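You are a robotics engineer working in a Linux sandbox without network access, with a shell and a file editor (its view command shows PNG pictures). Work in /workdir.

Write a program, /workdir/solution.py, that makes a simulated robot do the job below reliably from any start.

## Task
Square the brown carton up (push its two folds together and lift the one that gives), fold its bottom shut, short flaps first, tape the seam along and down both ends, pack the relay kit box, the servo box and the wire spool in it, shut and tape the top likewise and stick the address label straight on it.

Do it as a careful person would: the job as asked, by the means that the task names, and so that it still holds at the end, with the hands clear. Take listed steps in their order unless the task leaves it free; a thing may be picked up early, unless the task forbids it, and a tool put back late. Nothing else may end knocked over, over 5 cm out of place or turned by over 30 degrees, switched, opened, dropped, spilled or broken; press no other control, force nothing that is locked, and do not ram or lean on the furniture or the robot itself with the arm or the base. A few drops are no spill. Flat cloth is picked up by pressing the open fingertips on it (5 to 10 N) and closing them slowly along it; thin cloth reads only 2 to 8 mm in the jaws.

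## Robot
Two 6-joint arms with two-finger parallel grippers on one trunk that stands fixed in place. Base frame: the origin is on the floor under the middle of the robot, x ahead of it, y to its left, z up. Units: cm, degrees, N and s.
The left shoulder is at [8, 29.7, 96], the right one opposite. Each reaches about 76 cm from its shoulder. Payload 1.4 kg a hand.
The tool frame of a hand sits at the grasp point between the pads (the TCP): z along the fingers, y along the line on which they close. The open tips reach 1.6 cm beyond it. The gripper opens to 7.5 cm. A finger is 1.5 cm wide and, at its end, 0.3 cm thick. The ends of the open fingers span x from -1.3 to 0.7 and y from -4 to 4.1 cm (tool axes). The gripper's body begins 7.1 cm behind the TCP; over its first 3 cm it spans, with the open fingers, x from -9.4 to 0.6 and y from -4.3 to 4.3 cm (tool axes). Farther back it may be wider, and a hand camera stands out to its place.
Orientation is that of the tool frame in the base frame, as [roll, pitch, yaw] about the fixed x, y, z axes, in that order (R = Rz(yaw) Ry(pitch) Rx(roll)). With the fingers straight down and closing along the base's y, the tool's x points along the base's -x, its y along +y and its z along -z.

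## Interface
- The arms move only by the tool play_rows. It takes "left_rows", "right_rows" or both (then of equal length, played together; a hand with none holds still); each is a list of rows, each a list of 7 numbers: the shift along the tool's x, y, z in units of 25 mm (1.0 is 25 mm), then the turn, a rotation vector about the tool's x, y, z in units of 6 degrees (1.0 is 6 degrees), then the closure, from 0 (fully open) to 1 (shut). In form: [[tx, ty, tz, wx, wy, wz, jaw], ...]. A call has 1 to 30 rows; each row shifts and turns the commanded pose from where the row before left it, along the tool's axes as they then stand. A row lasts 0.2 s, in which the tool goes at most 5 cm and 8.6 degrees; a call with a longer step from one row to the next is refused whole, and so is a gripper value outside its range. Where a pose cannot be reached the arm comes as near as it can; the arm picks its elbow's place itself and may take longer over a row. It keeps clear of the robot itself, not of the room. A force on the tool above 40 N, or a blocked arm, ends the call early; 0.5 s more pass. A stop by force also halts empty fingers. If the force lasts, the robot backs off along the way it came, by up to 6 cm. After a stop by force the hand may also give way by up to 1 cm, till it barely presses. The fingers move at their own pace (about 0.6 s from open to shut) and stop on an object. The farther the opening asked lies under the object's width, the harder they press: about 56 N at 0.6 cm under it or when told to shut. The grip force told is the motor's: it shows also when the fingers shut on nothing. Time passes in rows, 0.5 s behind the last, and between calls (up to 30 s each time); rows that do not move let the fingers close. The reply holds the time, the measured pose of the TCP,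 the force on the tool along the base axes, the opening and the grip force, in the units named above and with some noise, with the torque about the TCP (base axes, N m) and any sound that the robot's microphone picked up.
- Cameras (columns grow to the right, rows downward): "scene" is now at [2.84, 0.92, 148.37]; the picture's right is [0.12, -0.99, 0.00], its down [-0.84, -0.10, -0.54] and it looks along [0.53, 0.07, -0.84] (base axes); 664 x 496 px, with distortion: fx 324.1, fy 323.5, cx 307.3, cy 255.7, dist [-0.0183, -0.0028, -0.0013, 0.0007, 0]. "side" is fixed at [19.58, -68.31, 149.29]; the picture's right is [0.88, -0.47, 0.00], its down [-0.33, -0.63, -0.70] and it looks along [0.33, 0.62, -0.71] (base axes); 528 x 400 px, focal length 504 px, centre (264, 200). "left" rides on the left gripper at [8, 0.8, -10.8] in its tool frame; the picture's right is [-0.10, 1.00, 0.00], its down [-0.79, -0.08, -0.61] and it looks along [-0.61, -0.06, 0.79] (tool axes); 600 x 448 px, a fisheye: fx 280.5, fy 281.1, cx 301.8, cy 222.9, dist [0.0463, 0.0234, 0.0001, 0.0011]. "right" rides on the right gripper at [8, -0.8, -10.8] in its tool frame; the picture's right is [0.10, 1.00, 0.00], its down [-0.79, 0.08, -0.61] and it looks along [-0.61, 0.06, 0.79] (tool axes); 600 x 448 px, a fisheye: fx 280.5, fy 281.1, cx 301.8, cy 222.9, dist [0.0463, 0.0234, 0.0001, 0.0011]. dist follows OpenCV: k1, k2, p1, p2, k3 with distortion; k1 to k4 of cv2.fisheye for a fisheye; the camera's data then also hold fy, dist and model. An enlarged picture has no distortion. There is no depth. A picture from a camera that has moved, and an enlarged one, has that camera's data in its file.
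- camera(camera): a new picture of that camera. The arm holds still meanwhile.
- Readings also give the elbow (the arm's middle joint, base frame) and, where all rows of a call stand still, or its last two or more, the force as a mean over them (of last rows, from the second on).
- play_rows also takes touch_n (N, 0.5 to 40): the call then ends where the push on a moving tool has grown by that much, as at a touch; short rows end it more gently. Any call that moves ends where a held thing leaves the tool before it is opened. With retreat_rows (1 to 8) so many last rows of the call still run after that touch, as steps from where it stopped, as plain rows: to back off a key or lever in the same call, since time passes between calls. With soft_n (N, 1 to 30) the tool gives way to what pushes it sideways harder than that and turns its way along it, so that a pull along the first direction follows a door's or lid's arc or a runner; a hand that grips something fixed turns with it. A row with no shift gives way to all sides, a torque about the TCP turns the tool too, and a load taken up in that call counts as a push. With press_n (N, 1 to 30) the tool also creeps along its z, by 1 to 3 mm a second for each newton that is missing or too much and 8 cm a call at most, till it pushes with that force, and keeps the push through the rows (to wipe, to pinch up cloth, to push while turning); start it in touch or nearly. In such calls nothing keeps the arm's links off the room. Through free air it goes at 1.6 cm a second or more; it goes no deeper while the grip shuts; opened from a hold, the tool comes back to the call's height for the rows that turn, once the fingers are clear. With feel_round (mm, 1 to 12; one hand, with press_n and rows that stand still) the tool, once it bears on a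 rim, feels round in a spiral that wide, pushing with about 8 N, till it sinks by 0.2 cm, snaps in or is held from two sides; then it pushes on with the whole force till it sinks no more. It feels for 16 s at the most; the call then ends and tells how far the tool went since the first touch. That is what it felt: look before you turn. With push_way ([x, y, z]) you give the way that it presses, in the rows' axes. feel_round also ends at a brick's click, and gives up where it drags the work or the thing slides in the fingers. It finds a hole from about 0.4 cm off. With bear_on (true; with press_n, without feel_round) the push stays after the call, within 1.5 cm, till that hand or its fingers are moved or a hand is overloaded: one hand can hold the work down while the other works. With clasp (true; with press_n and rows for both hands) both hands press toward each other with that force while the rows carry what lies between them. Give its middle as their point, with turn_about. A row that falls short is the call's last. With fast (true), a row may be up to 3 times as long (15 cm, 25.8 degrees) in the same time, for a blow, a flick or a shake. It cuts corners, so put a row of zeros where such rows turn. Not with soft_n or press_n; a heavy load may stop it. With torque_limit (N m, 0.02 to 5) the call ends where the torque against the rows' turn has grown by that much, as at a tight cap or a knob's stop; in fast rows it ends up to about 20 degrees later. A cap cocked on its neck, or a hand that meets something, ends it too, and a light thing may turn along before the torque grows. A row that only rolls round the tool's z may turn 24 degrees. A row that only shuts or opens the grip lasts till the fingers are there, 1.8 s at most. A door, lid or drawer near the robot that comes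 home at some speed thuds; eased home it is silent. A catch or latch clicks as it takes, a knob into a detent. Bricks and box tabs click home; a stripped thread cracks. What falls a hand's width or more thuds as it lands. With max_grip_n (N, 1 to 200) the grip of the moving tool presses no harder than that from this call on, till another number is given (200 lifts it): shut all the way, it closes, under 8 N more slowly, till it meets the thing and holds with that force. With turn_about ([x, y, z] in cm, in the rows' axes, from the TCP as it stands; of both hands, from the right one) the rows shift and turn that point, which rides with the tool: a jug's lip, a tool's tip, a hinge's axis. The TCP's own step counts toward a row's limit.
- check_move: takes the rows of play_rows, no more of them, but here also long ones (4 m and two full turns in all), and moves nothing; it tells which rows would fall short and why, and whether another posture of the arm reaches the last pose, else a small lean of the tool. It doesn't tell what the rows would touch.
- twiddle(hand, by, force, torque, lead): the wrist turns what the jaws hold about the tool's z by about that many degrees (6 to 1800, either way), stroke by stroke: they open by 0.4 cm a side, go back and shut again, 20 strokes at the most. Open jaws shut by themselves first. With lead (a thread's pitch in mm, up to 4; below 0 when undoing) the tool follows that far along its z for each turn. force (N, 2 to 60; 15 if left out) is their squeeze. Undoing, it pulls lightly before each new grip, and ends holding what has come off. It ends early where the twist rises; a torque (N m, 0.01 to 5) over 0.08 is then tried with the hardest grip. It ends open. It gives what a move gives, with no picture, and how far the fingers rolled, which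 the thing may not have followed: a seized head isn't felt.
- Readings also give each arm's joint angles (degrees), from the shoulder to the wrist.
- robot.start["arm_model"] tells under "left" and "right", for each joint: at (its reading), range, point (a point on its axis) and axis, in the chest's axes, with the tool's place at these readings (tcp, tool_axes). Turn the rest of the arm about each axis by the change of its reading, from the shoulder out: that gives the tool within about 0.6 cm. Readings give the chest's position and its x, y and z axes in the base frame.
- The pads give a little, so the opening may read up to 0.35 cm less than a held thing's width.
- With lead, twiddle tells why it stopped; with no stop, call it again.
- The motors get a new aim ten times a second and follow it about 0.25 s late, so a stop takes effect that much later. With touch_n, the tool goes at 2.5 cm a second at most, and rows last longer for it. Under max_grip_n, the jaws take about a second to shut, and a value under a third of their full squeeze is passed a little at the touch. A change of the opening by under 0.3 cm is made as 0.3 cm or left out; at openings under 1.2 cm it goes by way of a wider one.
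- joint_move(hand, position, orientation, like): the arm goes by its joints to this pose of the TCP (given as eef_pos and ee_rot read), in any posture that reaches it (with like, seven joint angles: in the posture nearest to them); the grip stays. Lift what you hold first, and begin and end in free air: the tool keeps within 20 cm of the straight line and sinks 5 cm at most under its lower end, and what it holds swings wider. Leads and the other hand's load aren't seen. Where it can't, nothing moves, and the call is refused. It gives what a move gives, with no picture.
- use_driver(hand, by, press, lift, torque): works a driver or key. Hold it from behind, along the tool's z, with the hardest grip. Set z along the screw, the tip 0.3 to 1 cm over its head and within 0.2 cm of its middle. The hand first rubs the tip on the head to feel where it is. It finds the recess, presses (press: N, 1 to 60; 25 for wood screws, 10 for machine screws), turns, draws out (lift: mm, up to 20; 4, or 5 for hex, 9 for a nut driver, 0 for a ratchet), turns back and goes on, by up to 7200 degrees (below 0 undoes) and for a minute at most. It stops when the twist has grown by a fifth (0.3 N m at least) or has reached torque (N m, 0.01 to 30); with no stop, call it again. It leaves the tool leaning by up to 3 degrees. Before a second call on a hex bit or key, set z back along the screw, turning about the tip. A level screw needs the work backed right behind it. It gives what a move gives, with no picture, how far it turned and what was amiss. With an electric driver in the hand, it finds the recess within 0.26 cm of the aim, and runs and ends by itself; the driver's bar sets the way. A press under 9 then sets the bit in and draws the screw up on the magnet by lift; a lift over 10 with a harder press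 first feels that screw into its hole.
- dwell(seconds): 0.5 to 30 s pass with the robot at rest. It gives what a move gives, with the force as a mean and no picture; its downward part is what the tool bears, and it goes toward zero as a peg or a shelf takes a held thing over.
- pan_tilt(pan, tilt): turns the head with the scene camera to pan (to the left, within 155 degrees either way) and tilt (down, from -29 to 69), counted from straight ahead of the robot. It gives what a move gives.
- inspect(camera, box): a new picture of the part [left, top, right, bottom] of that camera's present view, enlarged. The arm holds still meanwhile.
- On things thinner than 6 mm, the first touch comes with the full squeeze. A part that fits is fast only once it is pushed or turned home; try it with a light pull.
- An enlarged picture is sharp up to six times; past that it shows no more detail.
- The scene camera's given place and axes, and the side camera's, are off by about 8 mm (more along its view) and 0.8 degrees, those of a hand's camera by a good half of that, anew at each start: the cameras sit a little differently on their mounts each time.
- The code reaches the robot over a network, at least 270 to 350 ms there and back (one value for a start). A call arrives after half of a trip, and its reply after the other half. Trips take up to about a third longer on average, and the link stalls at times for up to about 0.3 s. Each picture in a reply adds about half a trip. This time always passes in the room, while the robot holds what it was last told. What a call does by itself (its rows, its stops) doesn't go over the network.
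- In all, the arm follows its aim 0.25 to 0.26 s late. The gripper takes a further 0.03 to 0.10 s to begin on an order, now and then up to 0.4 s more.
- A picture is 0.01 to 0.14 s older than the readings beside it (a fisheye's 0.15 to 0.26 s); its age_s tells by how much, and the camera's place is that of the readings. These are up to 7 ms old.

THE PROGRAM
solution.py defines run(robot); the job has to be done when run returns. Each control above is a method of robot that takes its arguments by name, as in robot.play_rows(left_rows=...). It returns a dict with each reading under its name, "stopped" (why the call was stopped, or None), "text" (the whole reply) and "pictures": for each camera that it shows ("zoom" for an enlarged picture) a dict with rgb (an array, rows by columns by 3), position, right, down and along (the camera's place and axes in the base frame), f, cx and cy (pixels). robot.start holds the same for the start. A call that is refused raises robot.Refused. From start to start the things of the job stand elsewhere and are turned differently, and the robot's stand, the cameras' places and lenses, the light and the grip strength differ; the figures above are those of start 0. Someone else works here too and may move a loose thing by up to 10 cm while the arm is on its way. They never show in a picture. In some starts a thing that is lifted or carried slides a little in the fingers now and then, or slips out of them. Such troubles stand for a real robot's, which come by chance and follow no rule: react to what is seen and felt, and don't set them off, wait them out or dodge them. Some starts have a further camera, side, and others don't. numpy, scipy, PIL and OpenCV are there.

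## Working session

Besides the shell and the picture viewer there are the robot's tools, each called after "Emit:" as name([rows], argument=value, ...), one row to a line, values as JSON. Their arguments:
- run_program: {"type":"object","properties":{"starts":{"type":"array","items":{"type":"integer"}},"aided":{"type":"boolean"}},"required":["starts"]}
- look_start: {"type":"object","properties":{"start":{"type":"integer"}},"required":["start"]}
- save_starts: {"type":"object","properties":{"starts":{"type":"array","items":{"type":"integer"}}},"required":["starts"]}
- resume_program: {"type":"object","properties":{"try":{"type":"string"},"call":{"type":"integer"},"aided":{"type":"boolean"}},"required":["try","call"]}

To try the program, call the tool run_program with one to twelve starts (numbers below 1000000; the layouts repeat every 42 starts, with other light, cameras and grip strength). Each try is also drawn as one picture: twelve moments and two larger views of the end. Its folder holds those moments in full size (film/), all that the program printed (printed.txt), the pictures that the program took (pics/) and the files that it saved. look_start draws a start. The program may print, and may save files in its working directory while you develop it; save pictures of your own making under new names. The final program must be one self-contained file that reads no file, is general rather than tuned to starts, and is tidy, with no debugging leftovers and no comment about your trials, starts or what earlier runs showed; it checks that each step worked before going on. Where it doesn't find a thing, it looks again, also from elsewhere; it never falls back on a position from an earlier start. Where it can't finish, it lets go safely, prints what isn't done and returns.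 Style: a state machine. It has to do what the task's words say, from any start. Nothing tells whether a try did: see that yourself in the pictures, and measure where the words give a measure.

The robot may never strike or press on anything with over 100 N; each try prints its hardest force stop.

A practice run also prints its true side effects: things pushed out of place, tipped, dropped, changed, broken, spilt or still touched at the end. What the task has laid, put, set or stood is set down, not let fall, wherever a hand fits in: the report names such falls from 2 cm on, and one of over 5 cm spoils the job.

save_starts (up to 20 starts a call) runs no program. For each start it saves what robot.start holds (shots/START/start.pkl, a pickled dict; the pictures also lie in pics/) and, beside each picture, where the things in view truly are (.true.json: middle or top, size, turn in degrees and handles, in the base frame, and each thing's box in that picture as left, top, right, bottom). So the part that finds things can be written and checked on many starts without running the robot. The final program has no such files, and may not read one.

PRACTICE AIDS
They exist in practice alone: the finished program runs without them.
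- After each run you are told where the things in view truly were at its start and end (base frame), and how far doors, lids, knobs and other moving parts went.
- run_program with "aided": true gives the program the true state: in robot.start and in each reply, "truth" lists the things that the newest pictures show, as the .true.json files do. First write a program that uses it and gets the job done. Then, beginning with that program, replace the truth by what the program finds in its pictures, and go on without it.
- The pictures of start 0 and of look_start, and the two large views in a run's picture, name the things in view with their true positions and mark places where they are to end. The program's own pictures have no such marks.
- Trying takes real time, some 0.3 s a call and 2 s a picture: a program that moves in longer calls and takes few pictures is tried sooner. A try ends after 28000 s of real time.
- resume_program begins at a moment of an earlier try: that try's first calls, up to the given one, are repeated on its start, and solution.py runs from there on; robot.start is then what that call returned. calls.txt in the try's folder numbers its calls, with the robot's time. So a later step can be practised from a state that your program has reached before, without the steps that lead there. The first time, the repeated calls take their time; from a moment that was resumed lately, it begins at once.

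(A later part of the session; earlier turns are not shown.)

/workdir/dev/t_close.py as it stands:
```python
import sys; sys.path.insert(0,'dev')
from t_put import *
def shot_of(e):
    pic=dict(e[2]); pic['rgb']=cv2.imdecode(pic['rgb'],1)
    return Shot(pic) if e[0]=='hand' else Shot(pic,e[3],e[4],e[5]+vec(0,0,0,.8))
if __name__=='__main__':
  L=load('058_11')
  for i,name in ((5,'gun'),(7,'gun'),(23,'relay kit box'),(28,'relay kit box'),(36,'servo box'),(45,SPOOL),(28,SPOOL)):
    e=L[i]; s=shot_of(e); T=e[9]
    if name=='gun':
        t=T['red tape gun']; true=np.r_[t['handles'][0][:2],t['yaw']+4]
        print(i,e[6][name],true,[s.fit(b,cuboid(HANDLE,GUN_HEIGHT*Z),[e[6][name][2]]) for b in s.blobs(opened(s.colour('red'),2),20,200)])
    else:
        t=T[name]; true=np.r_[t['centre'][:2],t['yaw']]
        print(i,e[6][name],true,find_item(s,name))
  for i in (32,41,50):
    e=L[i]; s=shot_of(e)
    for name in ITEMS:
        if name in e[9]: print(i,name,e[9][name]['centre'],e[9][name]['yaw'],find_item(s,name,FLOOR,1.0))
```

```bash
cd /workdir && cat dev/harness.py; cat dev/st.py; cat src/c_motion.py
```

```text
# ================================================================ DEV HARNESS (not part of the final program)
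import os, glob, pickle, copyreg, time, traceback
np.set_printoptions(precision=1, suppress=True, linewidth=200, legacy='1.25')
def startno():
    m = re.search(r'start(\d+)', os.getcwd()); return int(m.group(1)) if m else 0
def sig(r): return np.r_[r['time_s'] / 5, r['left_eef_pos'], r['right_eef_pos'], r['left_grip_width'], r['right_grip_width']]
def dump(c): return c and (c.place, c.tilt, c.corner, c.flaps, c.contents)
def show(c): return '%s t%d c%.0f f%s' % (c.place, c.tilt, c.corner, c.flaps.round().astype(int))
def in_hand(job, r):
    for h, v in job.held.items():
        t = next((t for t in r.get('truth') or [] if v.name in t['name'] and 'centre' in t), None)
        if t:
            p, R = as_true(h, (np.array(r[h + '_eef_pos']), Rotation.from_euler('xyz', r[h + '_ee_rot'], degrees=True).as_matrix()), ARM_ERRORS[h])
            yield '%s%s g%.0f' % (v.name[:3], v.grip.R @ (R.T @ (np.array(t['centre']) - p)) + v.grip.at, r[h + '_grip_force'])
class Spy:
    def __init__(s, robot): s.robot, s.start, s.Refused, s.n, s.truth, s.fresh, s.heard = robot, robot.start, robot.Refused, 0, {}, {}, []
    def __getattr__(s, name):
        def call(**k):
            s.n += 1; r = getattr(s.robot, name)(**k)
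            if 'left_eef_pos' in r:
                with open('text.txt', 'a') as f: say('@%d %s' % (s.n, name), {a: b for a, b in k.items() if 'rows' not in a}, *['%s m%s aim%s F%s w%.1f' % (h[0], np.array(r[h + '_eef_pos']), s.job.arms.aim[h][0], np.array(r[h + '_force']), r[h + '_grip_width']) for h in HANDS], r['stopped'] or '', *re.findall('heard:.*', r['text']), *in_hand(s.job, r), file=f)
            if r.get('pictures'):
                s.fresh = {t['name']: t for t in r.get('truth') or []}; s.truth.update(s.fresh)
                for kind, pic in r['pictures'].items(): s.job.log(kind, pic)
            if r.get('stopped') and 'touch' not in r['stopped'] and 'as was asked' not in r['stopped']: print('  STOP@%d' % s.n, r['stopped'][:110])
            if 'out of reach' in r['text'] or 'would meet' in r['text']: print('  SHORT@%d' % s.n, [l for l in r['text'].split('\n') if 'reach' in l or 'meet' in l][0][:230], [np.round(r[h + '_joint angles']) for h in HANDS])
            s.heard += [l[7:] for l in r['text'].split('\n') if l.startswith('heard')]
            return r
        return call
NAMES = ['brown carton' + (' %s wall' % w if w != 'front' else '') for w in ('front', 'right', 'back', 'left')] + \
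        ['brown carton %s %s flap' % (w, e) for e in ('bottom', 'top') for w in ('front', 'right', 'back', 'left')]
def true_carton(T, expected, flipped):
    have = [k for k in range(12) if NAMES[k] in T and 'centre' in T[NAMES[k]]]
    if len(have) < 2: return None
    P = np.array([T[NAMES[k]]['centre'] for k in have]); old = expected.other_end().flaps if flipped else expected.flaps
    fl = [T[NAMES[k]]['now'] if k in have else None for k in range(4, 12)]
    fl = [f if f is not None else (fl[(k + 2) % 4 + k // 4 * 4] or old[k]) for k, f in enumerate(fl)]
    cs = [180 - T[n]['now'] if 'back' in n else T[n]['now'] for n in NAMES[1:4] if n in T]
    corner = cs[0] if cs else expected.corner
    best = None
    for tilt in (0, 90, -90, 180):
        M = Carton(vec(0, 0, 0), tilt, corner, fl).middles[have]; a, b = M - M.mean(0), P - P.mean(0)
        h = np.degrees(np.arctan2((a[:, 0] * b[:, 1] - a[:, 1] * b[:, 0]).sum(), (a[:, :2] * b[:, :2]).sum()))
        t = P.mean(0) - rz(h) @ M.mean(0); e = np.abs(M @ rz(h).T + [t[0], t[1], 0] - P).mean()
        if best is None or e < best[0]: best = (e, Carton(vec(t[0], t[1], h), tilt, corner, fl))
    c = best[1].other_end() if flipped else best[1]
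    if best[0] > .3: print('   (truth misfit %.1f)' % best[0])
    if c.tilt == 0: return c.facing(expected.place[2])
    if c.tilt == -expected.tilt: c = Carton(c.place + vec(0, 0, 180), -c.tilt, c.corner, c.flaps[[2, 3, 0, 1, 6, 7, 4, 5]])
    return c.but(place=vec(*c.place[:2], expected.place[2] + wrap(c.place[2] - expected.place[2])))
class DevJob(Job):
    def log(s, kind, pic):
        pic = dict(pic); pic['rgb'] = cv2.imencode('.jpg', pic['rgb'], [1, 95])[1]
        with open('looks.pkl', 'ab') as f:
            pickle.dump(('hand' if kind in HANDS else kind, s.machine.state, pic, s.eyes.mount, s.eyes.grey, np.vstack([s.arms.balls(h) for h in HANDS]), dict(s.room.places),
                         {h: s.arms.pose(h) for h in HANDS}, dump(s.carton), s.robot.fresh, dict(n=s.robot.n, cam=kind, aim=dict(s.arms.aim), opening={h: s.arms.opening(h) for h in HANDS}, bottom_done=s.bottom_done,
                         held={h: (v.name, tuple(v.grip), v.place) for h, v in s.held.items()}, read={h: s.arms.reading(h) for h in HANDS}, errors=dict(ARM_ERRORS), hand_mounts=dict(s.eyes.hand_mounts))), f)
    def calibrate(s):
        r = Job.calibrate(s); print('  errors', *[np.r_[ARM_ERRORS[h], s.eyes.hand_mounts[h]] for h in HANDS]); return r
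    def look(s, *guesses, **k):
        before = s.carton
        shot = Job.look(s, *guesses, **k)
        t = true_carton(s.robot.fresh, s.carton, s.bottom_done)
        if VERBOSE and np.abs(before.points - s.carton.points).max() > .6: print('  see', show(s.carton), 'off', s.carton.place - before.place)
        if t is not None and np.abs(t.points - s.carton.points)[:4].max() > .8: print('  TRUE', show(t), 'seen', show(s.carton))
        elif t is not None and np.abs(t.flaps - s.carton.flaps)[:4].max() > 4: print('  true flaps', t.flaps[:4].round().astype(int))
        if s.carton.contents or s.machine.state == 'check_in': print('  in', *['%s%s' % (n[:3], np.r_[(np.array(s.robot.fresh[n]['centre']) - s.carton.at(0, 0, -DEPTH / 2)) @ s.carton.R, wrap(s.robot.fresh[n]['yaw'] - s.carton.place[2], 180), s.robot.fresh[n].get('tilt', 0)]) for n in ITEMS if n in s.robot.fresh and np.linalg.norm(s.robot.fresh[n]['centre'] - s.carton.centre) < 12])
        return shot
    def close_look(s, hand, name):
        off = Job.close_look(s, hand, name); print('  close', name[:5], off[:2]); return off
    def bring(s, *a, **k):
        t = time.process_time(); p = Job.bring(s, *a, **k); print('  bring', s.carton.place, '%.1f cpu%.0f' % (p.score, time.process_time() - t)); return p
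    def save(s):
        s.arms.play({LEFT: [s.arms.aim[LEFT]]})
        d = {k: v for k, v in s.__dict__.items() if k not in ('robot', 'arms', 'eyes', 'room', 'carton', 'held', 'machine')}
        v = s.eyes.view
        with open('state4.pkl', 'ab') as f:
            pickle.dump((sig(s.arms.reply), d, dump(s.carton), s.room.__dict__, (s.arms.aim, s.arms.jaw, s.arms.load, s.arms.astray), (s.eyes.mount, s.eyes.grey, v and v.picture), s.robot.n,
                         {h: (v.name, tuple(v.grip), v.place) for h, v in s.held.items()}, s.machine.state, dict(ARM_ERRORS), s.eyes.hand_mounts), f)
    def restore(s):
        for f in sorted(glob.glob('/workdir/runs/*_start%d/state4.pkl' % startno()))[::-1]:
            with open(f, 'rb') as fh:
                while True:
                    try: e = pickle.load(fh)
                    except EOFError: break
                    if np.abs(e[0] - sig(s.robot.start)).max() < .5:
                        s.__dict__.update({k: v for k, v in e[1].items()}); s.carton = e[2] and Carton(*e[2]); s.room.__dict__.update(e[3])
                        s.arms.aim, s.arms.jaw, s.arms.load, s.arms.astray = e[4]; s.eyes.mount, s.eyes.grey, pic = e[5]; s.eyes.view = pic and s.eyes._shot(pic); s.robot.n = e[6]
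                        s.held = {h: Held(v[0], Grip(*v[1]), v[2]) for h, v in e[7].items()}; s.machine.state = e[8]
                        if len(e) > 9: ARM_ERRORS.update({h: np.r_[v, np.zeros(9 - len(v))] for h, v in e[9].items()}); s.eyes.hand_mounts = e[10]
                        return True
        print('NO SAVED STATE')
say = print
def print(*a):
    with open('log.txt', 'a') as f:
        say(*a, file=f)
        if a and re.match(r'[\w ]+: ', str(a[0])) and a[0][0] != ' ':
            TROUBLES.append(a[0][:70])
            if sys.exc_info()[0] and not issubclass(sys.exc_info()[0], Failed): say(traceback.format_exc()[-1200:], file=f)
import sys
TROUBLES = []
_go0, _sight0 = Stroke.go, Stroke.sight
def _go1(s, x, z, e, push=(0, 0), step=0.5):
    r = _go0(s, x, z, e, push, step)
    with open('tape.txt', 'a') as f: say('@%d go %.1f %.1f e%d %s sd%.1f m%s' % (s.arms.robot.n, x, z, e, vec(*push), s.side, (s.roller() - s.carton.on_top(0, 0)) @ s.carton.R), *re.findall('heard:(.*)', s.arms.reply['text']), file=f)
    return r
def _sight1(s): r = _sight0(s); print('  aside %.1f' % s.aside, r); return r
Stroke.go, Stroke.sight = _go1, _sight1
def LOG(what, value, shrink, arms, tips):
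    T = {t['name']: t for t in arms.reply.get('truth') or []}; w = T.get('brown carton right wall') or T.get('brown carton left wall')
    with open('sq.txt', 'a') as f: say(what, value, 'th', w and w['now'], 'shr %.1f' % shrink, 'L', arms.point(LEFT) - tips[LEFT], 'R', arms.point(RIGHT) - tips[RIGHT], 'F', np.array(arms.reply['right_force']), 'w', arms.opening(RIGHT), T.get('brown carton', {}).get('foot_top_z'), file=f)
def run(robot):
    spy = Spy(robot); spy.job = job = DevJob(spy); job.machine = m = Machine(job)
    if robot.start['time_s'] > 0: job.restore()
    RESUMED(job); t0 = time.time()
    stop = lambda: STOP_AT in (m.state, (m.state, job.bottom_done))
    try:
        while m.state and not stop() and sum(m.failures.values()) <= MAX_FAILS:
            job.save(); print('%s @%d t=%d' % (m.state, spy.n, job.arms.reply['time_s']), *Counter(' '.join(spy.heard).replace(',', '').split()).items()); spy.heard.clear()
            m.step()
    except Exception: print(traceback.format_exc()[-900:])
    job.save(); print('end %s @%d t=%d real=%d cpu=%d' % (m.state, spy.n, job.arms.reply['time_s'], time.time() - t0, time.process_time()), *spy.heard)
    say('end', m.state, job.bottom_done, TROUBLES[:4])
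    if QUIET: robot.pan_tilt(pan=150, tilt=-25)
VERBOSE, STOP_AT, MAX_FAILS, QUIET = True, 'never', 2.9, True
RESUMED = lambda job: None
import sys,pickle; sys.path.insert(0,'/workdir/dev')
from t_close import *
from builtins import print
def states(run):
    f=open('/workdir/runs/%s/state4.pkl'%run.replace('_','_start'),'rb'); L=[]
    while True:
        try: L.append(pickle.load(f))
        except EOFError: return L
def state_at(run,name,nth=0):
    e=[e for e in states(run) if e[8]==name][nth]; r=Room(); r.__dict__.update(e[3]); return r,Carton(*e[2]),e
_sa=state_at
def state_at(run,name,nth=0):
    r,c,e=_sa(run,name,nth); ARM_ERRORS.update({h: np.r_[v, np.zeros(9 - len(v))] for h, v in e[9].items()}); return r,c,e
# ---------------------------------------------------------------- moving the arms

class Arms:
    """Keeps the commanded poses, plans ways round obstacles and plays them as rows.

    Its poses are true ones: the errors of the arms are added to readings and taken from commands."""

    def __init__(self, robot, obstacles):
        self.robot, self.obstacles, self.reply = robot, obstacles, robot.start
        ARM_ERRORS.update(dict.fromkeys(HANDS, np.zeros(9)))
        self.aim = {hand: self.pose(hand) for hand in HANDS}
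        self.jaw = {hand: 0.0 for hand in HANDS}
        self.load = {hand: () for hand in HANDS}
        self.astray = set()                             # hands whose commanded pose is only roughly known
        self.random = np.random.default_rng(0)

    def reading(self, hand):
        R = Rotation.from_euler('xyz', self.reply[hand + '_ee_rot'], degrees=True).as_matrix()
        return np.array(self.reply[hand + '_eef_pos']), R

    def pose(self, hand):
        return as_true(hand, self.reading(hand), ARM_ERRORS[hand])

    def set_errors(self, hand, errors):
        self.aim[hand] = as_true(hand, as_read(hand, self.aim[hand]), errors)
        ARM_ERRORS[hand] = errors

    def point(self, hand, local=TIP):
        p, R = self.pose(hand)
        return p + R @ local

    def opening(self, hand):
        return self.reply[hand + '_grip_width']

    def balls(self, hand):
        return arm_balls(hand, inverse(hand, *self.pose(hand))[0], self.opening(hand), self.load[hand])

    def play(self, paths, jaws=None, jaws_over=(0, 0), **options):
        """Plays lists of poses for one or both hands; the jaws change over the given share of them.

        Returns whether every row ran."""
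        count = max(len(path) for path in paths.values())
        before, rows = dict(self.jaw), {}
        self.jaw.update(jaws or {})
        for hand, path in paths.items():
            path = list(zip(*nearest_pose(hand, inverse(hand, *map(np.array, zip(*path)))[0])))
            paths[hand] = path = [self.aim[hand]] + path + path[-1:] * (count - len(path))
            jaw = np.interp(np.arange(1, count + 1) / count, np.add(jaws_over, [-1e-6, 0]), [before[hand], self.jaw[hand]])
            told = list(zip(*as_read(hand, tuple(map(np.array, zip(*path))))))
            rows[hand] = [[*map(float, a[1].T @ (b[0] - a[0]) / 2.5), *map(float, rotvec(a[1].T @ b[1]) / 6), float(j)]
                          for a, b, j in zip(told, told[1:], jaw)]
            self.aim[hand] = path[-1]
        for first in range(0, count, 30):
            try:
                self.reply = self.robot.play_rows(**{h + '_rows': r[first:first + 30] for h, r in rows.items()}, **options)
            except self.robot.Refused:
                self.reply = {**self.robot.dwell(seconds=0.5), 'stopped': 'refused'}
            if self.reply['stopped'] or 'out of reach' in self.reply['text']:
                halted = HANDS if self.reply['stopped'] else paths
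                self.astray.update(halted)
                self.aim.update({hand: self._stop_on(hand, paths.get(hand), first) for hand in halted})
                return False
        return True

    def _stop_on(self, hand, path, first):
        """Where on its path the commanded pose of a hand stands after a call that ended early."""
        short = re.search(r'(\w+) hand out of reach.*?row (\d+).*?short by ([\d.]+) cm', self.reply['text'])
        if short and not self.reply['stopped']:
            a, b = path[first + int(short[2]) - 1:][:2]
            lag = float(short[3]) / max(np.linalg.norm(b[0] - a[0]), 0.1) if short[1] == hand else 0
            return [a, *between(a, b, 10)][round(10 * max(1 - lag, 0))]
        return self.pose(hand)

    def follow(self, stations, step=2.5, jaws=None, **options):
        """Goes in straight lines through stations, each a dict of poses for the hands that move."""
        last, paths = dict(self.aim), {hand: [] for hand in stations[0]}
        for station in stations:
            count = max(steps_between(last[hand], station[hand], step, 3 * min(step, 2.5)) for hand in paths)
            for hand in paths:
                paths[hand] += between(last[hand], station[hand], count)
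            last = station
        return self.play(paths, jaws, **options)

    def line(self, hand, *poses, jaw=None, **options):
        return self.follow([{hand: pose} for pose in poses], jaws=None if jaw is None else {hand: jaw}, **options)

    def shift(self, hand, by, **options):
        return self.line(hand, (self.aim[hand][0] + by, self.aim[hand][1]), **options)

    def grip(self, hands, jaw, **options):
        """Opens or shuts the jaws of hands at rest; returns the narrowest opening."""
        for _ in range(2):
            if self.play({hand: [self.aim[hand]] * 4 for hand in hands}, dict.fromkeys(hands, jaw), **options):
                break
        return min(self.opening(hand) for hand in hands)

    def wait(self, seconds):
        self.reply = self.robot.dwell(seconds=seconds)

    def resettle(self, hand):
        """Makes the commanded pose of a hand in free air known again."""
        if hand in self.astray:
            (p, R), q = as_read(hand, self.aim[hand]), inverse(hand, *self.aim[hand])[0] - ARM_ERRORS[hand][:6]
            self.reply = self.robot.joint_move(hand=hand, position=p.tolist(), like=np.insert(q, 2, 0).tolist(),
                                               orientation=Rotation.from_matrix(R).as_euler('xyz', degrees=True).tolist())
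            self.astray.discard(hand)

    def travel(self, goals, jaw=None, room=2.0):
        """Takes hands to poses by ways that keep clear of everything: together where they can, else one after the other."""
        for _ in range(3):
            paths = {hand: self._path(hand, goal, jaw, room) for hand, goal in goals.items()}
            count = max(len(path) for path in paths.values())
            if len(paths) == 2:
                balls = [arm_balls(hand, np.array([inverse(hand, *pose)[0] for pose in path + path[-1:] * (count - len(path))]),
                                   7.5, self.load[hand])[:, ::2] for hand, path in paths.items()]
                if ball_gap(*balls).min() < 4:
                    for hand, goal in goals.items():
                        self.travel({hand: goal}, jaw, room)
                    return
            late = 1 - 2 / max(count, 2)
            if self.play(paths, None if jaw is None else dict.fromkeys(goals, jaw), (late, late)):
                return
            room += 1
        raise Failed('an arm is blocked')

    def _path(self, hand, goal, jaw, room):
        opening = self.opening(hand) if jaw is None else max(self.opening(hand), 7.5 * (1 - jaw))
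        end, spare = inverse(hand, *goal)
        if spare < 0:
            raise Failed('a pose is out of reach')
        way, path = self._find_way(hand, inverse(hand, *self.aim[hand])[0], end, opening, room), []
        for a, b in zip(way, way[1:]):
            count = max(1, int(np.abs(np.radians(b - a) * LEVERS).max() / 6))
            while True:
                poses = list(zip(*forward(hand, np.linspace(a, b, count + 1))[2:]))
                if all(steps_between(u, v, 4.2, 7.7) == 1 for u, v in zip(poses, poses[1:])):
                    break
                count += 1 + count // 6
            path += poses[1:] + poses[-1:]
        return path

    def _find_way(self, hand, start, end, opening, room):
        boxes, other = self.obstacles(), self.balls(OTHER[hand])[TIP_BALLS::2] + vec(0, 0, 0, 1)

        def gaps(q):
            balls = arm_balls(hand, q, opening, self.load[hand])
            own = [body_gap(hand, q, opening), ball_gap(balls, other), outreach(hand, q) - 6]
            return np.stack([gap(balls, [box]) for box in boxes + [PLATE]] + own, -1)

        def sweep(a, b):
            return np.linalg.norm(np.radians(b - a) * LEVERS, axis=-1)

        ends = [(q, gaps(q) - 0.3) for q in (start, end)]

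        def free(a, b):
            q = np.linspace(a, b, 2 + int(sweep(a, b) / 1.5))
            need = np.minimum(room, np.minimum(*[g + 0.1 * sweep(e, q)[:, None] for e, g in ends]))
            return bool((gaps(q) >= need).all())

        if free(start, end):
            return [start, end]
        trees = [[(start, None)], [(end, None)]]
        for attempt in range(1500):
            tree, opposite = trees[attempt % 2], trees[1 - attempt % 2]
            root = tree[self.random.integers(len(tree))][0]
            target = root + self.random.normal(size=6) * vec(1, 1, 1, 1.5, 1.5, 2) * self.random.uniform(3, 25)
            if attempt < 8:
                p, R = forward(hand, tree[0][0])[2:]
                target = inverse(hand, p + (4 + 2 * attempt) * (Z if attempt % 4 < 2 else -R[:, 2]), R)[0]
            target = np.clip(target, *joint_ends(hand, 6))
            target[2], target[4] = max(target[2], 30), np.clip(target[4], 15, 165)
            near = min(tree, key=lambda node: sweep(node[0], target))
            if not free(near[0], target):
                continue
            tree.append((target, near))
            meet = min(opposite, key=lambda node: sweep(node[0], target))
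            if free(target, meet[0]):
                way = self._branch(tree[-1])[::-1] + self._branch(meet)
                way = way[::-1] if attempt % 2 else way
                short = [0]
                while short[-1] < len(way) - 1:
                    here = short[-1]
                    short.append(next(k for k in range(len(way) - 1, here, -1) if k == here + 1 or free(way[here], way[k])))
                return [way[k] for k in short]
        raise Failed('no free way for the %s arm' % hand)

    @staticmethod
    def _branch(node):
        way = []
        while node:
            way.append(node[0])
            node = node[1]
        return way
```

```bash
cd /workdir && python3 dev/looks.py 072_34:59,60,61,64 2; cat dev/looks.py | head -40
```

```text
import sys,pickle,glob; sys.path[:0]=['/workdir/dev']
from prog import *
np.set_printoptions(precision=1,suppress=True,linewidth=200,legacy='1.25')
def entries(run):
    out=[]
    with open(run+'/looks.pkl','rb') as fh:
        while True:
            try: out.append(pickle.load(fh))
            except EOFError: return out
def shot_of(e):
    pic=dict(e[2]); pic['rgb']=cv2.imdecode(pic['rgb'],1)
    if e[0]=='hand' and 'read' in e[10]:
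        h=e[10]['cam']; return Shot(pic,e[10]['hand_mounts'][h]).carried(e[10]['read'][h],e[7][h])
    return Shot(pic,e[3] if e[0]!='hand' else np.zeros(6),e[4] if e[0]!='hand' else None,e[5]+vec(0,0,0,.8) if e[0]!='hand' else np.zeros((0,4)))
def show(c): return '%s t%d c%.0f f%s' % (c.place, c.tilt, c.corner, c.flaps.round().astype(int))
def draw(im,shot,c,col=(0,255,0)):
    for P in c.points: cv2.polylines(im,[shot.pixels((P[[0,1,5,4]]+P[[2,3,7,6]])/2).round().astype(np.int32)],True,col,1)
def sheet(ims,cols,size=(400,300)):
    ims=[cv2.resize(i,size,interpolation=cv2.INTER_AREA) for i in ims]; ims+=[0*ims[0]]*(-len(ims)%cols)
    cv2.imwrite('/workdir/view/m.png',np.vstack([np.hstack(ims[i:i+cols]) for i in range(0,len(ims),cols)]))
def bgr(e): return shot_of(e).picture['rgb'][:,:,::-1].copy()
if __name__=='__main__':
    ims=[]
    for a in sys.argv[1:]:
        if a.isdigit(): continue
        run,_,idx=a.partition(':'); E=entries(glob.glob('/workdir/runs/'+run.replace('_','_start'))[0])
        if not idx: print(run,' '.join('%d:%s@%d%s'%(k,e[1],e[10]['n'],{'zoom':'','scene':'W'}.get(e[0],'H')) for k,e in enumerate(E))); continue
        for k in eval('np.r_[%s]'%idx):
            e=E[k]; im=bgr(e); cv2.putText(im,'%d %s @%d'%(k,e[1],e[10]['n']),(5,28),0,1,(0,0,255),2); ims.append(im)
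    cols=int(sys.argv[-1]) if sys.argv[-1].isdigit() else 3
    if ims: sheet(ims,cols,(1500//cols,1125//cols) if cols>2 else (664,496))
```

View /workdir/view/m.png

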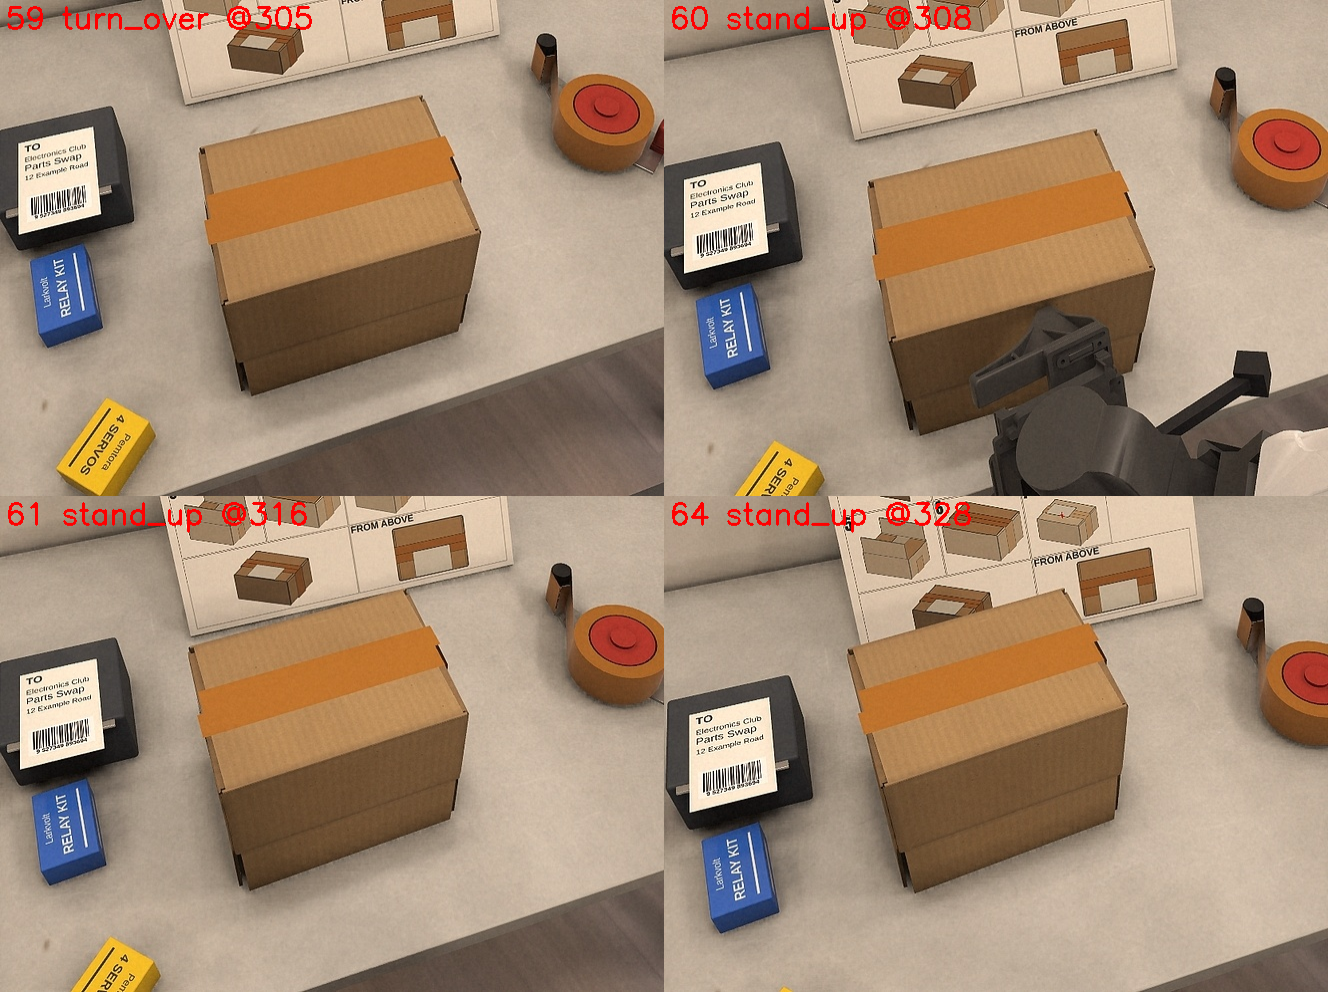

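```bash
cd /workdir && for s in 34 23 21 17 37 40 16 30; do echo == $s; n=$(grep -m1 "^stand_up.*" runs/072_start$s/log.txt >/dev/null; grep "^stand_up @" runs/072_start$s/log.txt | awk '{print $2}' | tr -d @ | awk '$1>200' | head -1); grep -B3 "^stand_up @$n" runs/072_start$s/log.txt | cut -c1-150| head -3; for k in 6 5 4; do grep "^@$((n-k+1)) " runs/072_start$s/text.txt | cut -c1-200; done; done
```

```text
== 34
  see [ 44.5 -12.2 -89.5] t0 c87 f[90 90 90 90  0  0  0  0] off [ 0.5 -0.2  1.5]
  bring [ 44.5 -12.2 -89.5] 1.8 cpu41
  see [ 48.8 -12.5 -90.1] t-90 c95 f[90 90 90 90  0  0  0  0] off [ 4.2 -0.3 -0.6]
@301 play_rows {} l m[43.4 -0.3 89.5] aim[43.7 -0.6 82.9] F[-7.5 13.4  3.8] w0.0 r m[ 43.2 -24.4  88.2] aim[ 44.  -22.9  84. ] F[ -7.2 -10.6   1.2] w0.0 
@302 play_rows {} l m[42.6 -0.3 85.4] aim[43.7 -0.6 82.9] F[-0.4 10.6  7.6] w0.0 r m[ 43.1 -24.6  82.8] aim[ 44.  -22.9  84. ] F[ -1.5 -10.9   3. ] w0.0 
@303 play_rows {} l m[43.1  2.8 83.4] aim[43.7  3.1 82.1] F[-9.  -0.4  2.8] w0.0 r m[ 43.6 -27.4  83. ] aim[ 44.  -27.   83.2] F[-8.   3.4  2.1] w0.0 
== 23
  see [ 41.2 -12.4 -67.9] t0 c88 f[90 90 90 90  0  0  0  0] off [ 0.2 -0.4 -6.6]
  bring [ 41.2 -12.4 -67.9] 1.6 cpu18
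  see [ 44.9 -11.5 -65.5] t-90 c96 f[90 90 90 90  0  0  0  0] off [3.7 0.8 2.4]
@280 play_rows {} l m[36.  -1.2 89. ] aim[37.4 -2.3 83.9] F[-10.3  13.2   2.1] w0.0 r m[ 43.9 -23.9  89.1] aim[ 44.1 -22.   84.3] F[-2.2 -8.7  0.4] w0.0 
@281 play_rows {} l m[35.3 -2.  84.8] aim[37.4 -2.3 83.9] F[-8.6 15.7 12.8] w0.0 r m[ 44.7 -23.9  82.4] aim[ 44.1 -22.   84.3] F[  3.7 -12.3   5.7] w0.0 
@282 play_rows {} l m[35.   1.6 82.4] aim[35.   1.5 82.4] F[ 3.1 -3.7 -4. ] w0.0 r m[ 45.5 -26.4  82.5] aim[ 46.1 -26.2  83.3] F[-9.   2.8  1.4] w0.0 
== 21
turn_over @396 t=1003 ('rip', 18) ('snap', 1)
  bring [  38.2  -27.3 -100.1] 1.2 cpu18
  see [  43.1  -28.6 -100.1] t-90 c93 f[90 90 90 90  0  0  0  0] off [ 4.9 -1.3  0. ]
@416 play_rows {} l m[ 40.8 -15.1  88.2] aim[ 39.5 -15.9  82.9] F[-2.1 11.2  1.4] w0.0 r m[ 34.8 -39.7  89.2] aim[ 35.6 -37.1  84.4] F[-6.3 -6.6  0.4] w0.0 
@417 play_rows {} l m[ 40.3 -15.4  84.7] aim[ 39.5 -15.9  82.9] F[-3.5 13.6  9.2] w0.0 r m[ 35.1 -39.7  83. ] aim[ 35.6 -37.1  84.4] F[-3.9 -9.8  3.6] w0.0 
@418 play_rows {} l m[ 41.1 -12.3  82. ] aim[ 40.3 -12.1  82.1] F[11.3 -6.5 -4.7] w0.0 r m[ 35.  -42.7  83.1] aim[ 35.  -41.6  83.3] F[-4.3  4.4  1.7] w0.0 
== 17
turn_over @252 t=674 ('rip', 17) ('snap', 1)
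  see [ 47.6 -12.  -89.5] t0 c86 f[90 90 90 90  0  0  0  0] off [ 0.6 -0.   1.5]
  bring [ 47.6 -12.  -89.5] 1.8 cpu8
@264 play_rows {} l m[46.4 -0.1 89.3] aim[47.  -1.  83.4] F[-9.2 11.4 -0.3] w0.0 r m[ 45.7 -24.3  88.6] aim[ 47.1 -23.2  83.7] F[-8.  -6.7  1.3] w0.0 
@265 play_rows {} l m[46.3 -0.1 83.6] aim[47.  -1.  83.4] F[-9.9 13.5  5.3] w0.0 r m[ 45.8 -24.4  82.2] aim[ 47.1 -23.2  83.7] F[ -5.3 -10.9   4.1] w0.0 
@266 play_rows {} l m[46.1  2.8 82.6] aim[47.   3.1 82.3] F[10.4 -1.2 -3. ] w0.0 r m[ 46.2 -27.2  82.3] aim[ 47.  -27.1  83. ] F[-4.1  3.4  1.5] w0.0 
== 37
  see [ 44.3 -14.8 -62.5] t0 c88 f[90 90 90 90  0  0  0  0] off [0.3 0.2 1.5]
  bring [ 43.9 -14.9 -92.4] 1.8 cpu35
  see [ 43.3 -14.5 -94.8] t-90 c89 f[90 90 90 90  0  0  0  0] off [-0.5  0.4 -2.4]
@292 play_rows {} l m[43.6 -2.5 88.8] aim[43.6 -3.4 83. ] F[-8.6 11.3  0.3] w0.0 r m[ 42.2 -26.2  89. ] aim[ 42.7 -25.7  83.9] F[-5.8 -7.6 -0.2] w0.0 
@293 play_rows {} l m[43.4 -2.5 82.8] aim[43.6 -3.4 83. ] F[-10.5  10.1   2.5] w0.0 r m[ 42.6 -26.3  84. ] aim[ 42.7 -25.7  83.9] F[-1.8 -8.6  2.5] w0.0 
@294 play_rows {} l m[43.6  0.5 82.8] aim[43.9  0.4 82.2] F[-3.4 -1.   1.4] w0.0 r m[ 43.  -29.3  84. ] aim[ 42.5 -29.8  83.1] F[-6.4  3.7  1.4] w0.0 
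== 40
  see [ 43.7 -16.6 -43.3] t0 c87 f[90 90 90 90  0  0  0  0] off [ 1.8 -0.7  8.7]
turn_over @265 t=750 ('rip', 17) ('snap', 1)
  bring [ 41.3  -8.9 -90.6] 1.8 cpu7
@278 play_rows {} l m[41.1  3.  88.5] aim[41.1  2.2 83.5] F[-4.6 10.2 -0.4] w0.0 r m[ 39.5 -20.   87.3] aim[ 40.6 -20.   83.7] F[-6.8 -7.4  1.2] w0.0 
@279 play_rows {} l m[40.6  3.  83. ] aim[41.1  2.2 83.5] F[-5.6 12.   5.8] w0.0 r m[ 39.4 -20.   82.5] aim[ 40.6 -20.   83.7] F[ -3.6 -12.2   7.9] w0.0 
@280 play_rows {} l m[40.4  5.7 82.5] aim[41.   6.3 82.4] F[-5.8 -0.7  2. ] w0.0 r m[ 39.6 -22.9  82.3] aim[ 40.4 -23.9  82.9] F[-6.5  2.5  2.1] w0.0 
== 16
  see [ 43.3 -13.3 -41.3] t0 c88 f[90 90 90 90  0  0  0  0] off [ 1.4 -1.3  4.5]
turn_over @256 t=661 ('rip', 17) ('snap', 1)
  bring [ 44.3  -9.1 -88.4] 1.8 cpu8
@267 play_rows {} l m[43.6  3.7 88.5] aim[43.5  1.8 83.5] F[-7.8  9.7 -0.2] w0.0 r m[ 43.7 -21.1  89.3] aim[ 44.  -20.3  83.6] F[-7.  -6.6  0.6] w0.0 
@268 play_rows {} l m[43.6  3.5 83.2] aim[43.5  1.8 83.5] F[-5.3  9.8  2.5] w0.0 r m[ 44.  -21.1  83.3] aim[ 44.  -20.3  83.6] F[ -2.1 -10.    2.9] w0.0 
@269 play_rows {} l m[43.5  6.2 83.1] aim[43.3  6.1 82.5] F[ 3.7 -0.9  0.5] w0.0 r m[ 44.6 -24.   83.2] aim[ 43.9 -24.2  82.8] F[-7.6  3.2  2.5] w0.0 
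== 30
  see [ 42.4 -16.9 -44.2] t0 c88 f[90 90 90 90  0  0  0  0] off [ 1.5 -1.6  5.4]
turn_over @286 t=777 ('rip', 18) ('snap', 1)
  bring [ 44.3 -12.1 -91. ] 1.7 cpu6
@297 play_rows {} l m[44.2  0.1 88.6] aim[44.1 -1.4 83.7] F[-7.4 10.6 -0.8] w0.0 r m[ 42.8 -23.5  88.2] aim[ 43.6 -22.7  84. ] F[-7.4 -7.7  1.3] w0.0 
@298 play_rows {} l m[43.9  0.2 82.9] aim[44.1 -1.4 83.7] F[-8.9 10.3  2. ] w0.0 r m[ 43.1 -23.5  83. ] aim[ 43.6 -22.7  84. ] F[-7.2 -7.6  4.9] w0.0 
@299 play_rows {} l m[44.   2.9 82.7] aim[44.   3.1 82.5] F[ 5.8 -1.7 -0.8] w0.0 r m[ 43.4 -26.4  82.9] aim[ 43.3 -27.   83. ] F[-8.   2.8  2. ] w0.0 
```

```bash
cd /workdir && cat src/e_fit.py src/i_eyes.py src/g_room.py
```

```text
# ---------------------------------------------------------------- seeing how the carton stands

RIM = np.array([(a, 0, b) if k else (b, 0, a) for k in (0, 1) for b in (-1, 1) for a in np.linspace(-0.88, 0.88, 7)])
RIM_WAYS = np.repeat([Z, X], len(RIM) // 2, 0)


class CartonFit:
    """Rates how well a carton explains a picture, by the card within its outline and the contrast along its edges."""

    def __init__(self, shot, near):
        self.shot = shot
        self.scale = scale = shot.scale(near)
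        self.shrink = min(1.0, 4 / scale)
        vote = np.where(shot.colour('card') | shot.colour('tape'), 1.0, -1.0) * shot.free
        self.vote = cv2.resize(vote, None, fx=self.shrink, fy=self.shrink, interpolation=cv2.INTER_AREA)
        self.cell = 1 / (self.shrink * scale) ** 2
        slopes = np.array([np.gradient(cv2.GaussianBlur(image, (0, 0), 0.05 * scale))[::-1]
                           for image in (shot.light, shot.red - shot.blue)]) * scale
        across = np.linalg.norm(np.einsum('dk,cdvu->kcvu', DIRECTIONS[:, :24:3], slopes), axis=1)
        across = across / (across + 0.5)
        self.contrast = np.array([cv2.GaussianBlur((across[k] - 0.5 * across[k - 4] - 0.1) * shot.free, (0, 0), 0.15 * scale)
                                  for k in range(8)])

    def outline(self, carton):
        mask = np.zeros(self.vote.shape, np.uint8)
        pixels = np.clip((self.shot.pixels(carton.points) + 0.5) * self.shrink - 0.5, -2000, 2000)
        for corners in np.round(16 * pixels).astype(np.int32):
            cv2.fillConvexPoly(mask, cv2.convexHull(corners), 1, shift=4)
        return mask

    def area_score(self, carton):
        return self.cell * self.vote[self.outline(carton) > 0].sum()

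    def edges(self, carton):
        """The contrast at the points of the panels' rims that are in sight, and the length that each point stands for.

        Rims that fall together in the picture share their length."""
        turned = np.swapaxes(carton.axes, 1, 2)
        points = (carton.middles[:, None] + (RIM * carton.half[:, None]) @ turned).reshape(-1, 3)
        ways, lengths = (RIM_WAYS @ turned).reshape(-1, 3), (carton.half @ RIM_WAYS.T).ravel() / 3.5
        local = (points - carton.middles[:, None]) @ carton.axes
        eye = (self.shot.origin - carton.middles[:, None]) @ carton.axes
        share = local[..., 1] / (local[..., 1] - eye[..., 1] + 1e-9)
        through = np.abs(local + share[..., None] * (eye - local))[..., ::2] < carton.half[:, None, ::2]
        seen = ~((share > 0.003) & (share < 1) & through.all(-1)).any(0) & self.shot.shows(points)
        pixels = self.shot.pixels(points[seen])
        ways = (self.shot.pixels(points[seen] + ways[seen]) - pixels) @ (1, 1j) / self.scale + 1e-9
        lengths, ways, spots = lengths[seen] * np.abs(ways), ways / np.abs(ways), pixels @ (1, 1j) / self.scale
        apart = (spots - spots[:, None]) / ways[:, None]
        common = np.clip((lengths + lengths[:, None]) / 2 - np.abs(apart.real), 0, np.minimum(lengths, lengths[:, None]))
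        common *= np.maximum(1 - (apart.imag / 0.7) ** 2, 0) * np.maximum(1 - 10 * (ways / ways[:, None]).imag ** 2, 0)
        normal = np.round(np.angle(ways) / np.pi * 8 + 4) % 8
        return ndimage.map_coordinates(self.contrast, [normal, pixels[:, 1], pixels[:, 0]], order=1), lengths ** 2 / common.sum(1)

    def score(self, carton):
        contrast, lengths = self.edges(carton)
        return self.area_score(carton) + 1.5 * contrast @ lengths

    def centred(self, carton):
        """The carton, slid to where its outline covers the most card."""
        mask = self.outline(carton)
        left, top, width, height = cv2.boundingRect(mask)
        if min(width, height) < 4:
            return carton
        reach = int(14 / np.sqrt(self.cell))
        vote = np.pad(self.vote, reach).astype(np.float32)[top:top + height + 2 * reach, left:left + width + 2 * reach]
        by = cv2.minMaxLoc(cv2.matchTemplate(vote, mask[top:top + height, left:left + width].astype(np.float32), cv2.TM_CCORR))[3]
        pixel = self.shot.pixels(carton.centre) + (np.array(by) - reach) / self.shrink
        return carton.but(place=np.r_[self.shot.ground(pixel, carton.centre[2]), carton.place[2]])

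    def refined(self, carton, steps, flaps=(), rigid=False):
        """Climbs to the best fit, by steps of the given sizes (cm); only the named flaps may move."""
        moves = np.eye(12)[:4] * vec(1, 1, 5, 7, *[0] * 8)
        if carton.tilt == 0:
            moves = np.vstack([moves, moves[2] - 0.7 * moves[3]])
        else:
            moves = np.vstack([moves, moves[3] + np.r_[-0.9 * sin(carton.corner) * carton.R[:2, 0], np.zeros(10)]])
        moves = np.vstack([moves[:3] if rigid or carton.corner < 5 else moves, 10 * np.eye(12)[[4 + k for k in flaps]]])
        state, best = np.r_[carton.place, carton.corner, carton.flaps], self.score(carton)
        for step in steps:
            for _ in range(12):
                before = best
                for move in np.vstack([moves, -moves]):
                    new = state + step * move
                    trial = carton.but(place=new[:3], corner=max(new[3], 2), flaps=new[4:])
                    score = self.score(trial)
                    if score > best:
                        state, best, carton = new, score, trial
                if best < before + 0.05:
                    break
        return carton

    def best(self, guess, flaps=(), rigid=False):
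        """The fit that a guess leads to, with the named flaps free to stand at any of the angles given for them."""
        starts = [guess] + [self.centred(guess.but(place=guess.place + a * Z)) for a in (-25, -12, 0, 12, 25)]
        carton = self.refined(max(starts, key=self.area_score), (1.5, 0.6), (), rigid)
        for _ in range(2):
            for k in flaps:
                carton = max((carton.folded([k], a) for a in flaps[k]), key=self.score)
            carton = self.refined(carton, (0.8, 0.3, 0.12), flaps, rigid)
        return carton

    def doubt(self, carton):
        """The share of a band along the outline that shows card on the wrong side of it."""
        mask, band = self.outline(carton), disc(1.5 / np.sqrt(self.cell))
        inner, outer = (mask > 0) & (cv2.erode(mask, band) == 0), (mask == 0) & (cv2.dilate(mask, band) > 0)
        wrong = np.maximum(-self.vote[inner], 0).sum() + 0.5 * np.maximum(self.vote[outer], 0).sum()
        return (wrong + 20) / (np.abs(self.vote[inner | outer]).sum() + 20)


def find_inside(shot, carton, name):
    """Where a thing's colour shows within the carton, in the carton's axes."""
    colour, half = ITEMS[name]
    local = np.stack(grid(np.arange(-10, 10.1, 0.5), np.arange(-7, 7.1, 0.5), [FLOOR + 2 * half[2] - DEPTH / 2]), -1)
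    seen = local[shot.sample(shot.colour(colour), carton.centre + local @ carton.R.T, 0) > 0]
    return seen[:, :2].mean(0) if len(seen) > 12 else None


def taped_share(shot, carton):
    """The share of the seam that is covered with tape."""
    points = np.array([[carton.on_top(x, y) for y in (-1.2, -0.6, 0, 0.6, 1.2)] for x in np.arange(-9.5, 9.6, 0.5)])
    return np.mean(shot.sample(shot.colour('tape'), points).mean(1) > 0.5)


def find_stuck_label(shot, carton):
    """The label's place (x, y, heading) on the carton's top, in the carton's axes."""
    level = carton.on_top(0, 0)[2]
    radius = 0.45 * shot.scale(carton.centre)
    paper = shot.outline([carton.hull()]) & (shot.red - shot.blue < 0.22) & (shot.light > -0.3)
    fits = [shot.fit(blob, cuboid(LABEL, (level - TABLE) * Z), range(0, 180, 15))
            for blob in shot.blobs(opened(closed(paper, radius), 2 * radius), 60, 120, level)]
    place = best_of(fits, 0.5)
    return None if place is None else np.r_[(place - carton.place)[:2] @ carton.R[:2, :2], wrap(place[2] - carton.place[2], 180)]


def find_carton(shot, like):
    """The two likeliest ways in which a carton, with its flaps as they were, stands in a wide picture."""
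    fit, guesses = CartonFit(shot, like.centre), []
    stances = [(tilt, like.corner) for tilt in {0, 90, like.tilt}] if like.corner > 30 else []
    if like.flaps.max() < 30:
        stances += [(90, 2), (90, 55), (0, 60)]
    for blob in shot.blobs(opened(shot.colour('card') | shot.colour('tape'), 2), 220, 3000)[:3]:
        middle = shot.ground((blob.min(0) + blob.max(0)) / 2, TABLE + 6)
        guesses += [fit.centred(like.but(place=np.r_[middle, like.place[2] + a], tilt=tilt, corner=corner))
                    for tilt, corner in stances for a in range(-90, 90, 15)]
    guesses = [fit.refined(guess, (1.5, 0.6)) for guess in sorted(guesses, key=fit.area_score)[-6:]]
    return sorted(guesses, key=fit.score)[:-3:-1]


class Eyes:
    """Takes pictures with the head camera and the hand cameras."""

    def __init__(self, robot, arms):
        self.robot, self.arms = robot, arms
        self.mount, self.grey, self.view = np.zeros(6), None, None
        self.hand_mounts = dict.fromkeys(HANDS, np.zeros(6))

    def _shot(self, picture):
        balls = np.vstack([self.arms.balls(hand) for hand in HANDS])
        return Shot(picture, self.mount, self.grey, balls + vec(0, 0, 0, 0.8))

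    def turn_head(self, pan, tilt):
        self.robot.pan_tilt(pan=float(pan), tilt=float(np.clip(tilt, 30, 68)))
        self.view = self._shot(self.robot.camera(camera='scene')['pictures']['scene'])
        self.grey = self.view.grey
        return self.view

    def calibrate(self):
        """Looks round, finds how the camera sits on its mount and returns the pictures."""
        shots = [self.turn_head(pan, tilt) for pan, tilt in ((0, 57), (0, 36), (32, 62), (-32, 62))]
        self.mount = find_mount(shots, shots[0].free)
        return [shot.mounted(self.mount) for shot in shots]

    def close_up(self, point, radius):
        """An enlarged picture of what lies within the radius of a point."""
        way = unit(point - self.view.origin)
        if way @ self.view.axes[2] < cos(16):
            self.turn_head(heading(way), np.degrees(np.arcsin(-way[2])))
        middle, half = self.view.pixels(point), radius * self.view.scale(point) * vec(1.33, 1)
        box = np.clip([middle - half, middle + half], 0, (self.view.width, self.view.height))
        return self._shot(self.robot.inspect(camera='scene', box=[int(v) for v in box.ravel()])['pictures']['zoom'])

    def from_hand(self, hand):
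        shot = Shot(self.robot.camera(camera=hand)['pictures'][hand], self.hand_mounts[hand])
        return shot.carried(self.arms.reading(hand), self.arms.pose(hand))


# ---------------------------------------------------------------- what stands where

SOLIDS = {                                              # centre, half sizes and corner radius, in a thing's own axes
    **{name: [(half[2] * Z, half, half[0] * (name == SPOOL))] for name, (_, half) in ITEMS.items()},
    'label': [((3.4, 0, 3.8), (5.1, 6, 3.8), 0), ((0, 0, 3.8), (5.7, 3.8, 3.8), 0)],
    'gun': [((0, 0, 2.5), (6.3, 1.1, 2.5), 0), ((12.9, 1.45, 3), (5.3, 5.3, 3), 5.3), ((19.5, -2.3, 2.9), (5, 3.6, 2.9), 1)],
    'leaflet': [((11 + 1.2 * k, 0, 2.2 + 4.4 * k), (11 - 0.4 * k, 22, 2.3), 0) for k in range(6)],
    'wall': [((0, 20, 30), (150, 20, 80), 0)],
}


class Room:
    """The places (x, y, heading) of the things, and of the table's near edge, heading across the table."""

    def __init__(self):
        self.places, self.edge = {}, None

    def boxes(self, *without):
        """The table, followed by the things on it."""
        return [Box([50, 0, TABLE - 20], [200, 200, 20])] + [box for name in self.places if name not in without for box in self.solids(name)]

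    def solids(self, name):
        place = self.places[name]
        return [Box(placed(np.array(centre, float), place), half, rz(place[2]), corner) for centre, half, corner in SOLIDS[name]]

    def on_table(self, points):
        return (points - vec(*self.edge[:2], TABLE)) @ rz(self.edge[2])[:, 0]

    def footing(self, carton):
        """How far the middles of the panels that the carton rests on lie inside the table's edge."""
        return self.on_table(carton.feet()).min()

    def room_round(self, carton):
        """How far the carton keeps from the things, the robot and the table's edge."""
        return min(gap(np.insert(carton.frame(), 3, 0, axis=-1), self.boxes()[1:] + [PLATE]), self.footing(carton) + 0.5)

    def lets_through(self, course):
        need = min(0.8, self.room_round(course[0]) - 0.3)
        return all(self.room_round(carton) > need for carton in course[1:])


class Courses:
    """Candidate courses of poses (candidate, step) for one hand, with the room (cm) that the tightest pose of each leaves.

    Six degrees of a joint's play count as a centimetre."""

    def __init__(self, hand, p, R, cost=0.0, opening=0.0, load=()):
        self.hand, self.opening, self.load = hand, opening, load
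        self.p = np.broadcast_to(p, np.broadcast_shapes(p.shape, R.shape[:-1]))
        self.R = np.broadcast_to(R, self.p.shape + (3,))
        self.q, spare = inverse(hand, self.p, self.R)
        self.room = np.minimum(spare, 84 - np.abs(self.q[..., 4] - 90)).min(-1) / 6
        self.cost, self.checks = cost + 0 * self.room, []
        self.clear([PLATE])

    def clear(self, boxes, steps=slice(None), part=slice(None), weight=1.0, slack=0.0):
        """Asks that a part of the arm keeps clear of the boxes at some steps."""
        self.checks.append((boxes, steps, part, weight, slack))
        return self

    def ranked(self, count=1, enough=2.0):
        """The best courses; the checks are made lazily, most promising courses first."""
        hope = np.minimum(self.room, enough) - self.cost
        order = [k for k in np.argsort(-hope) if self.room[k] > 0]
        found = []
        for first in range(0, len(order), 60):
            some = order[first:first + 60]
            if len(found) == count and found[-1].score >= hope[some[0]]:
                break
            balls, room = arm_balls(self.hand, self.q[some], self.opening, self.load), self.room[some]
            for boxes, steps, part, weight, slack in self.checks:
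                alive = room > 0
                if alive.any():
                    room[alive] = np.minimum(room[alive], weight * (gap(balls[alive][:, steps, part], boxes).min(-1) + slack))
            alive = room > 0
            if alive.any():
                room[alive] = np.minimum(room[alive], 2 * body_gap(self.hand, self.q[some][alive], self.opening).min(-1) + 0.4)
            found += [Plan(min(r, enough) - self.cost[k], {self.hand: list(zip(self.p[k], self.R[k]))}, b, k)
                      for k, r, b in zip(some, room, balls) if r > 0]
            found = sorted(found, key=lambda plan: -plan.score)[:count]
        return found

    def best(self, enough=2.0):
        return (self.ranked(1, enough) or [None])[0]


Plan = namedtuple('Plan', 'score poses balls number goal', defaults=(None,) * 3)     # poses: a course for each hand
FINGERS, BEYOND_TIPS, BEYOND_FINGERS = slice(TIP_BALLS, FINGER_BALLS), slice(TIP_BALLS, None), slice(FINGER_BALLS, None)


def top(plans, goal=None):
    best = max((plan for plan in plans if plan), key=lambda plan: plan.score, default=None)
    return best._replace(goal=goal) if best and goal else best


def best_pair(first, second, count, goal=None):
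    """The best two courses that keep the hands apart when they are played together."""
    ones = first.ranked(count)
    twos = second.ranked(count) if ones else []
    best = None
    for a, b in sorted(((a, b) for a in ones for b in twos), key=lambda two: -two[0].score - two[1].score)[:200]:
        apart = ball_gap(a.balls, b.balls).min() - 0.5
        score = min(a.score, b.score, apart)
        if apart > 0 and (best is None or score > best.score):
            best = Plan(score, {**a.poses, **b.poses}, goal=goal)
            if score < apart:
                break
    return best
```

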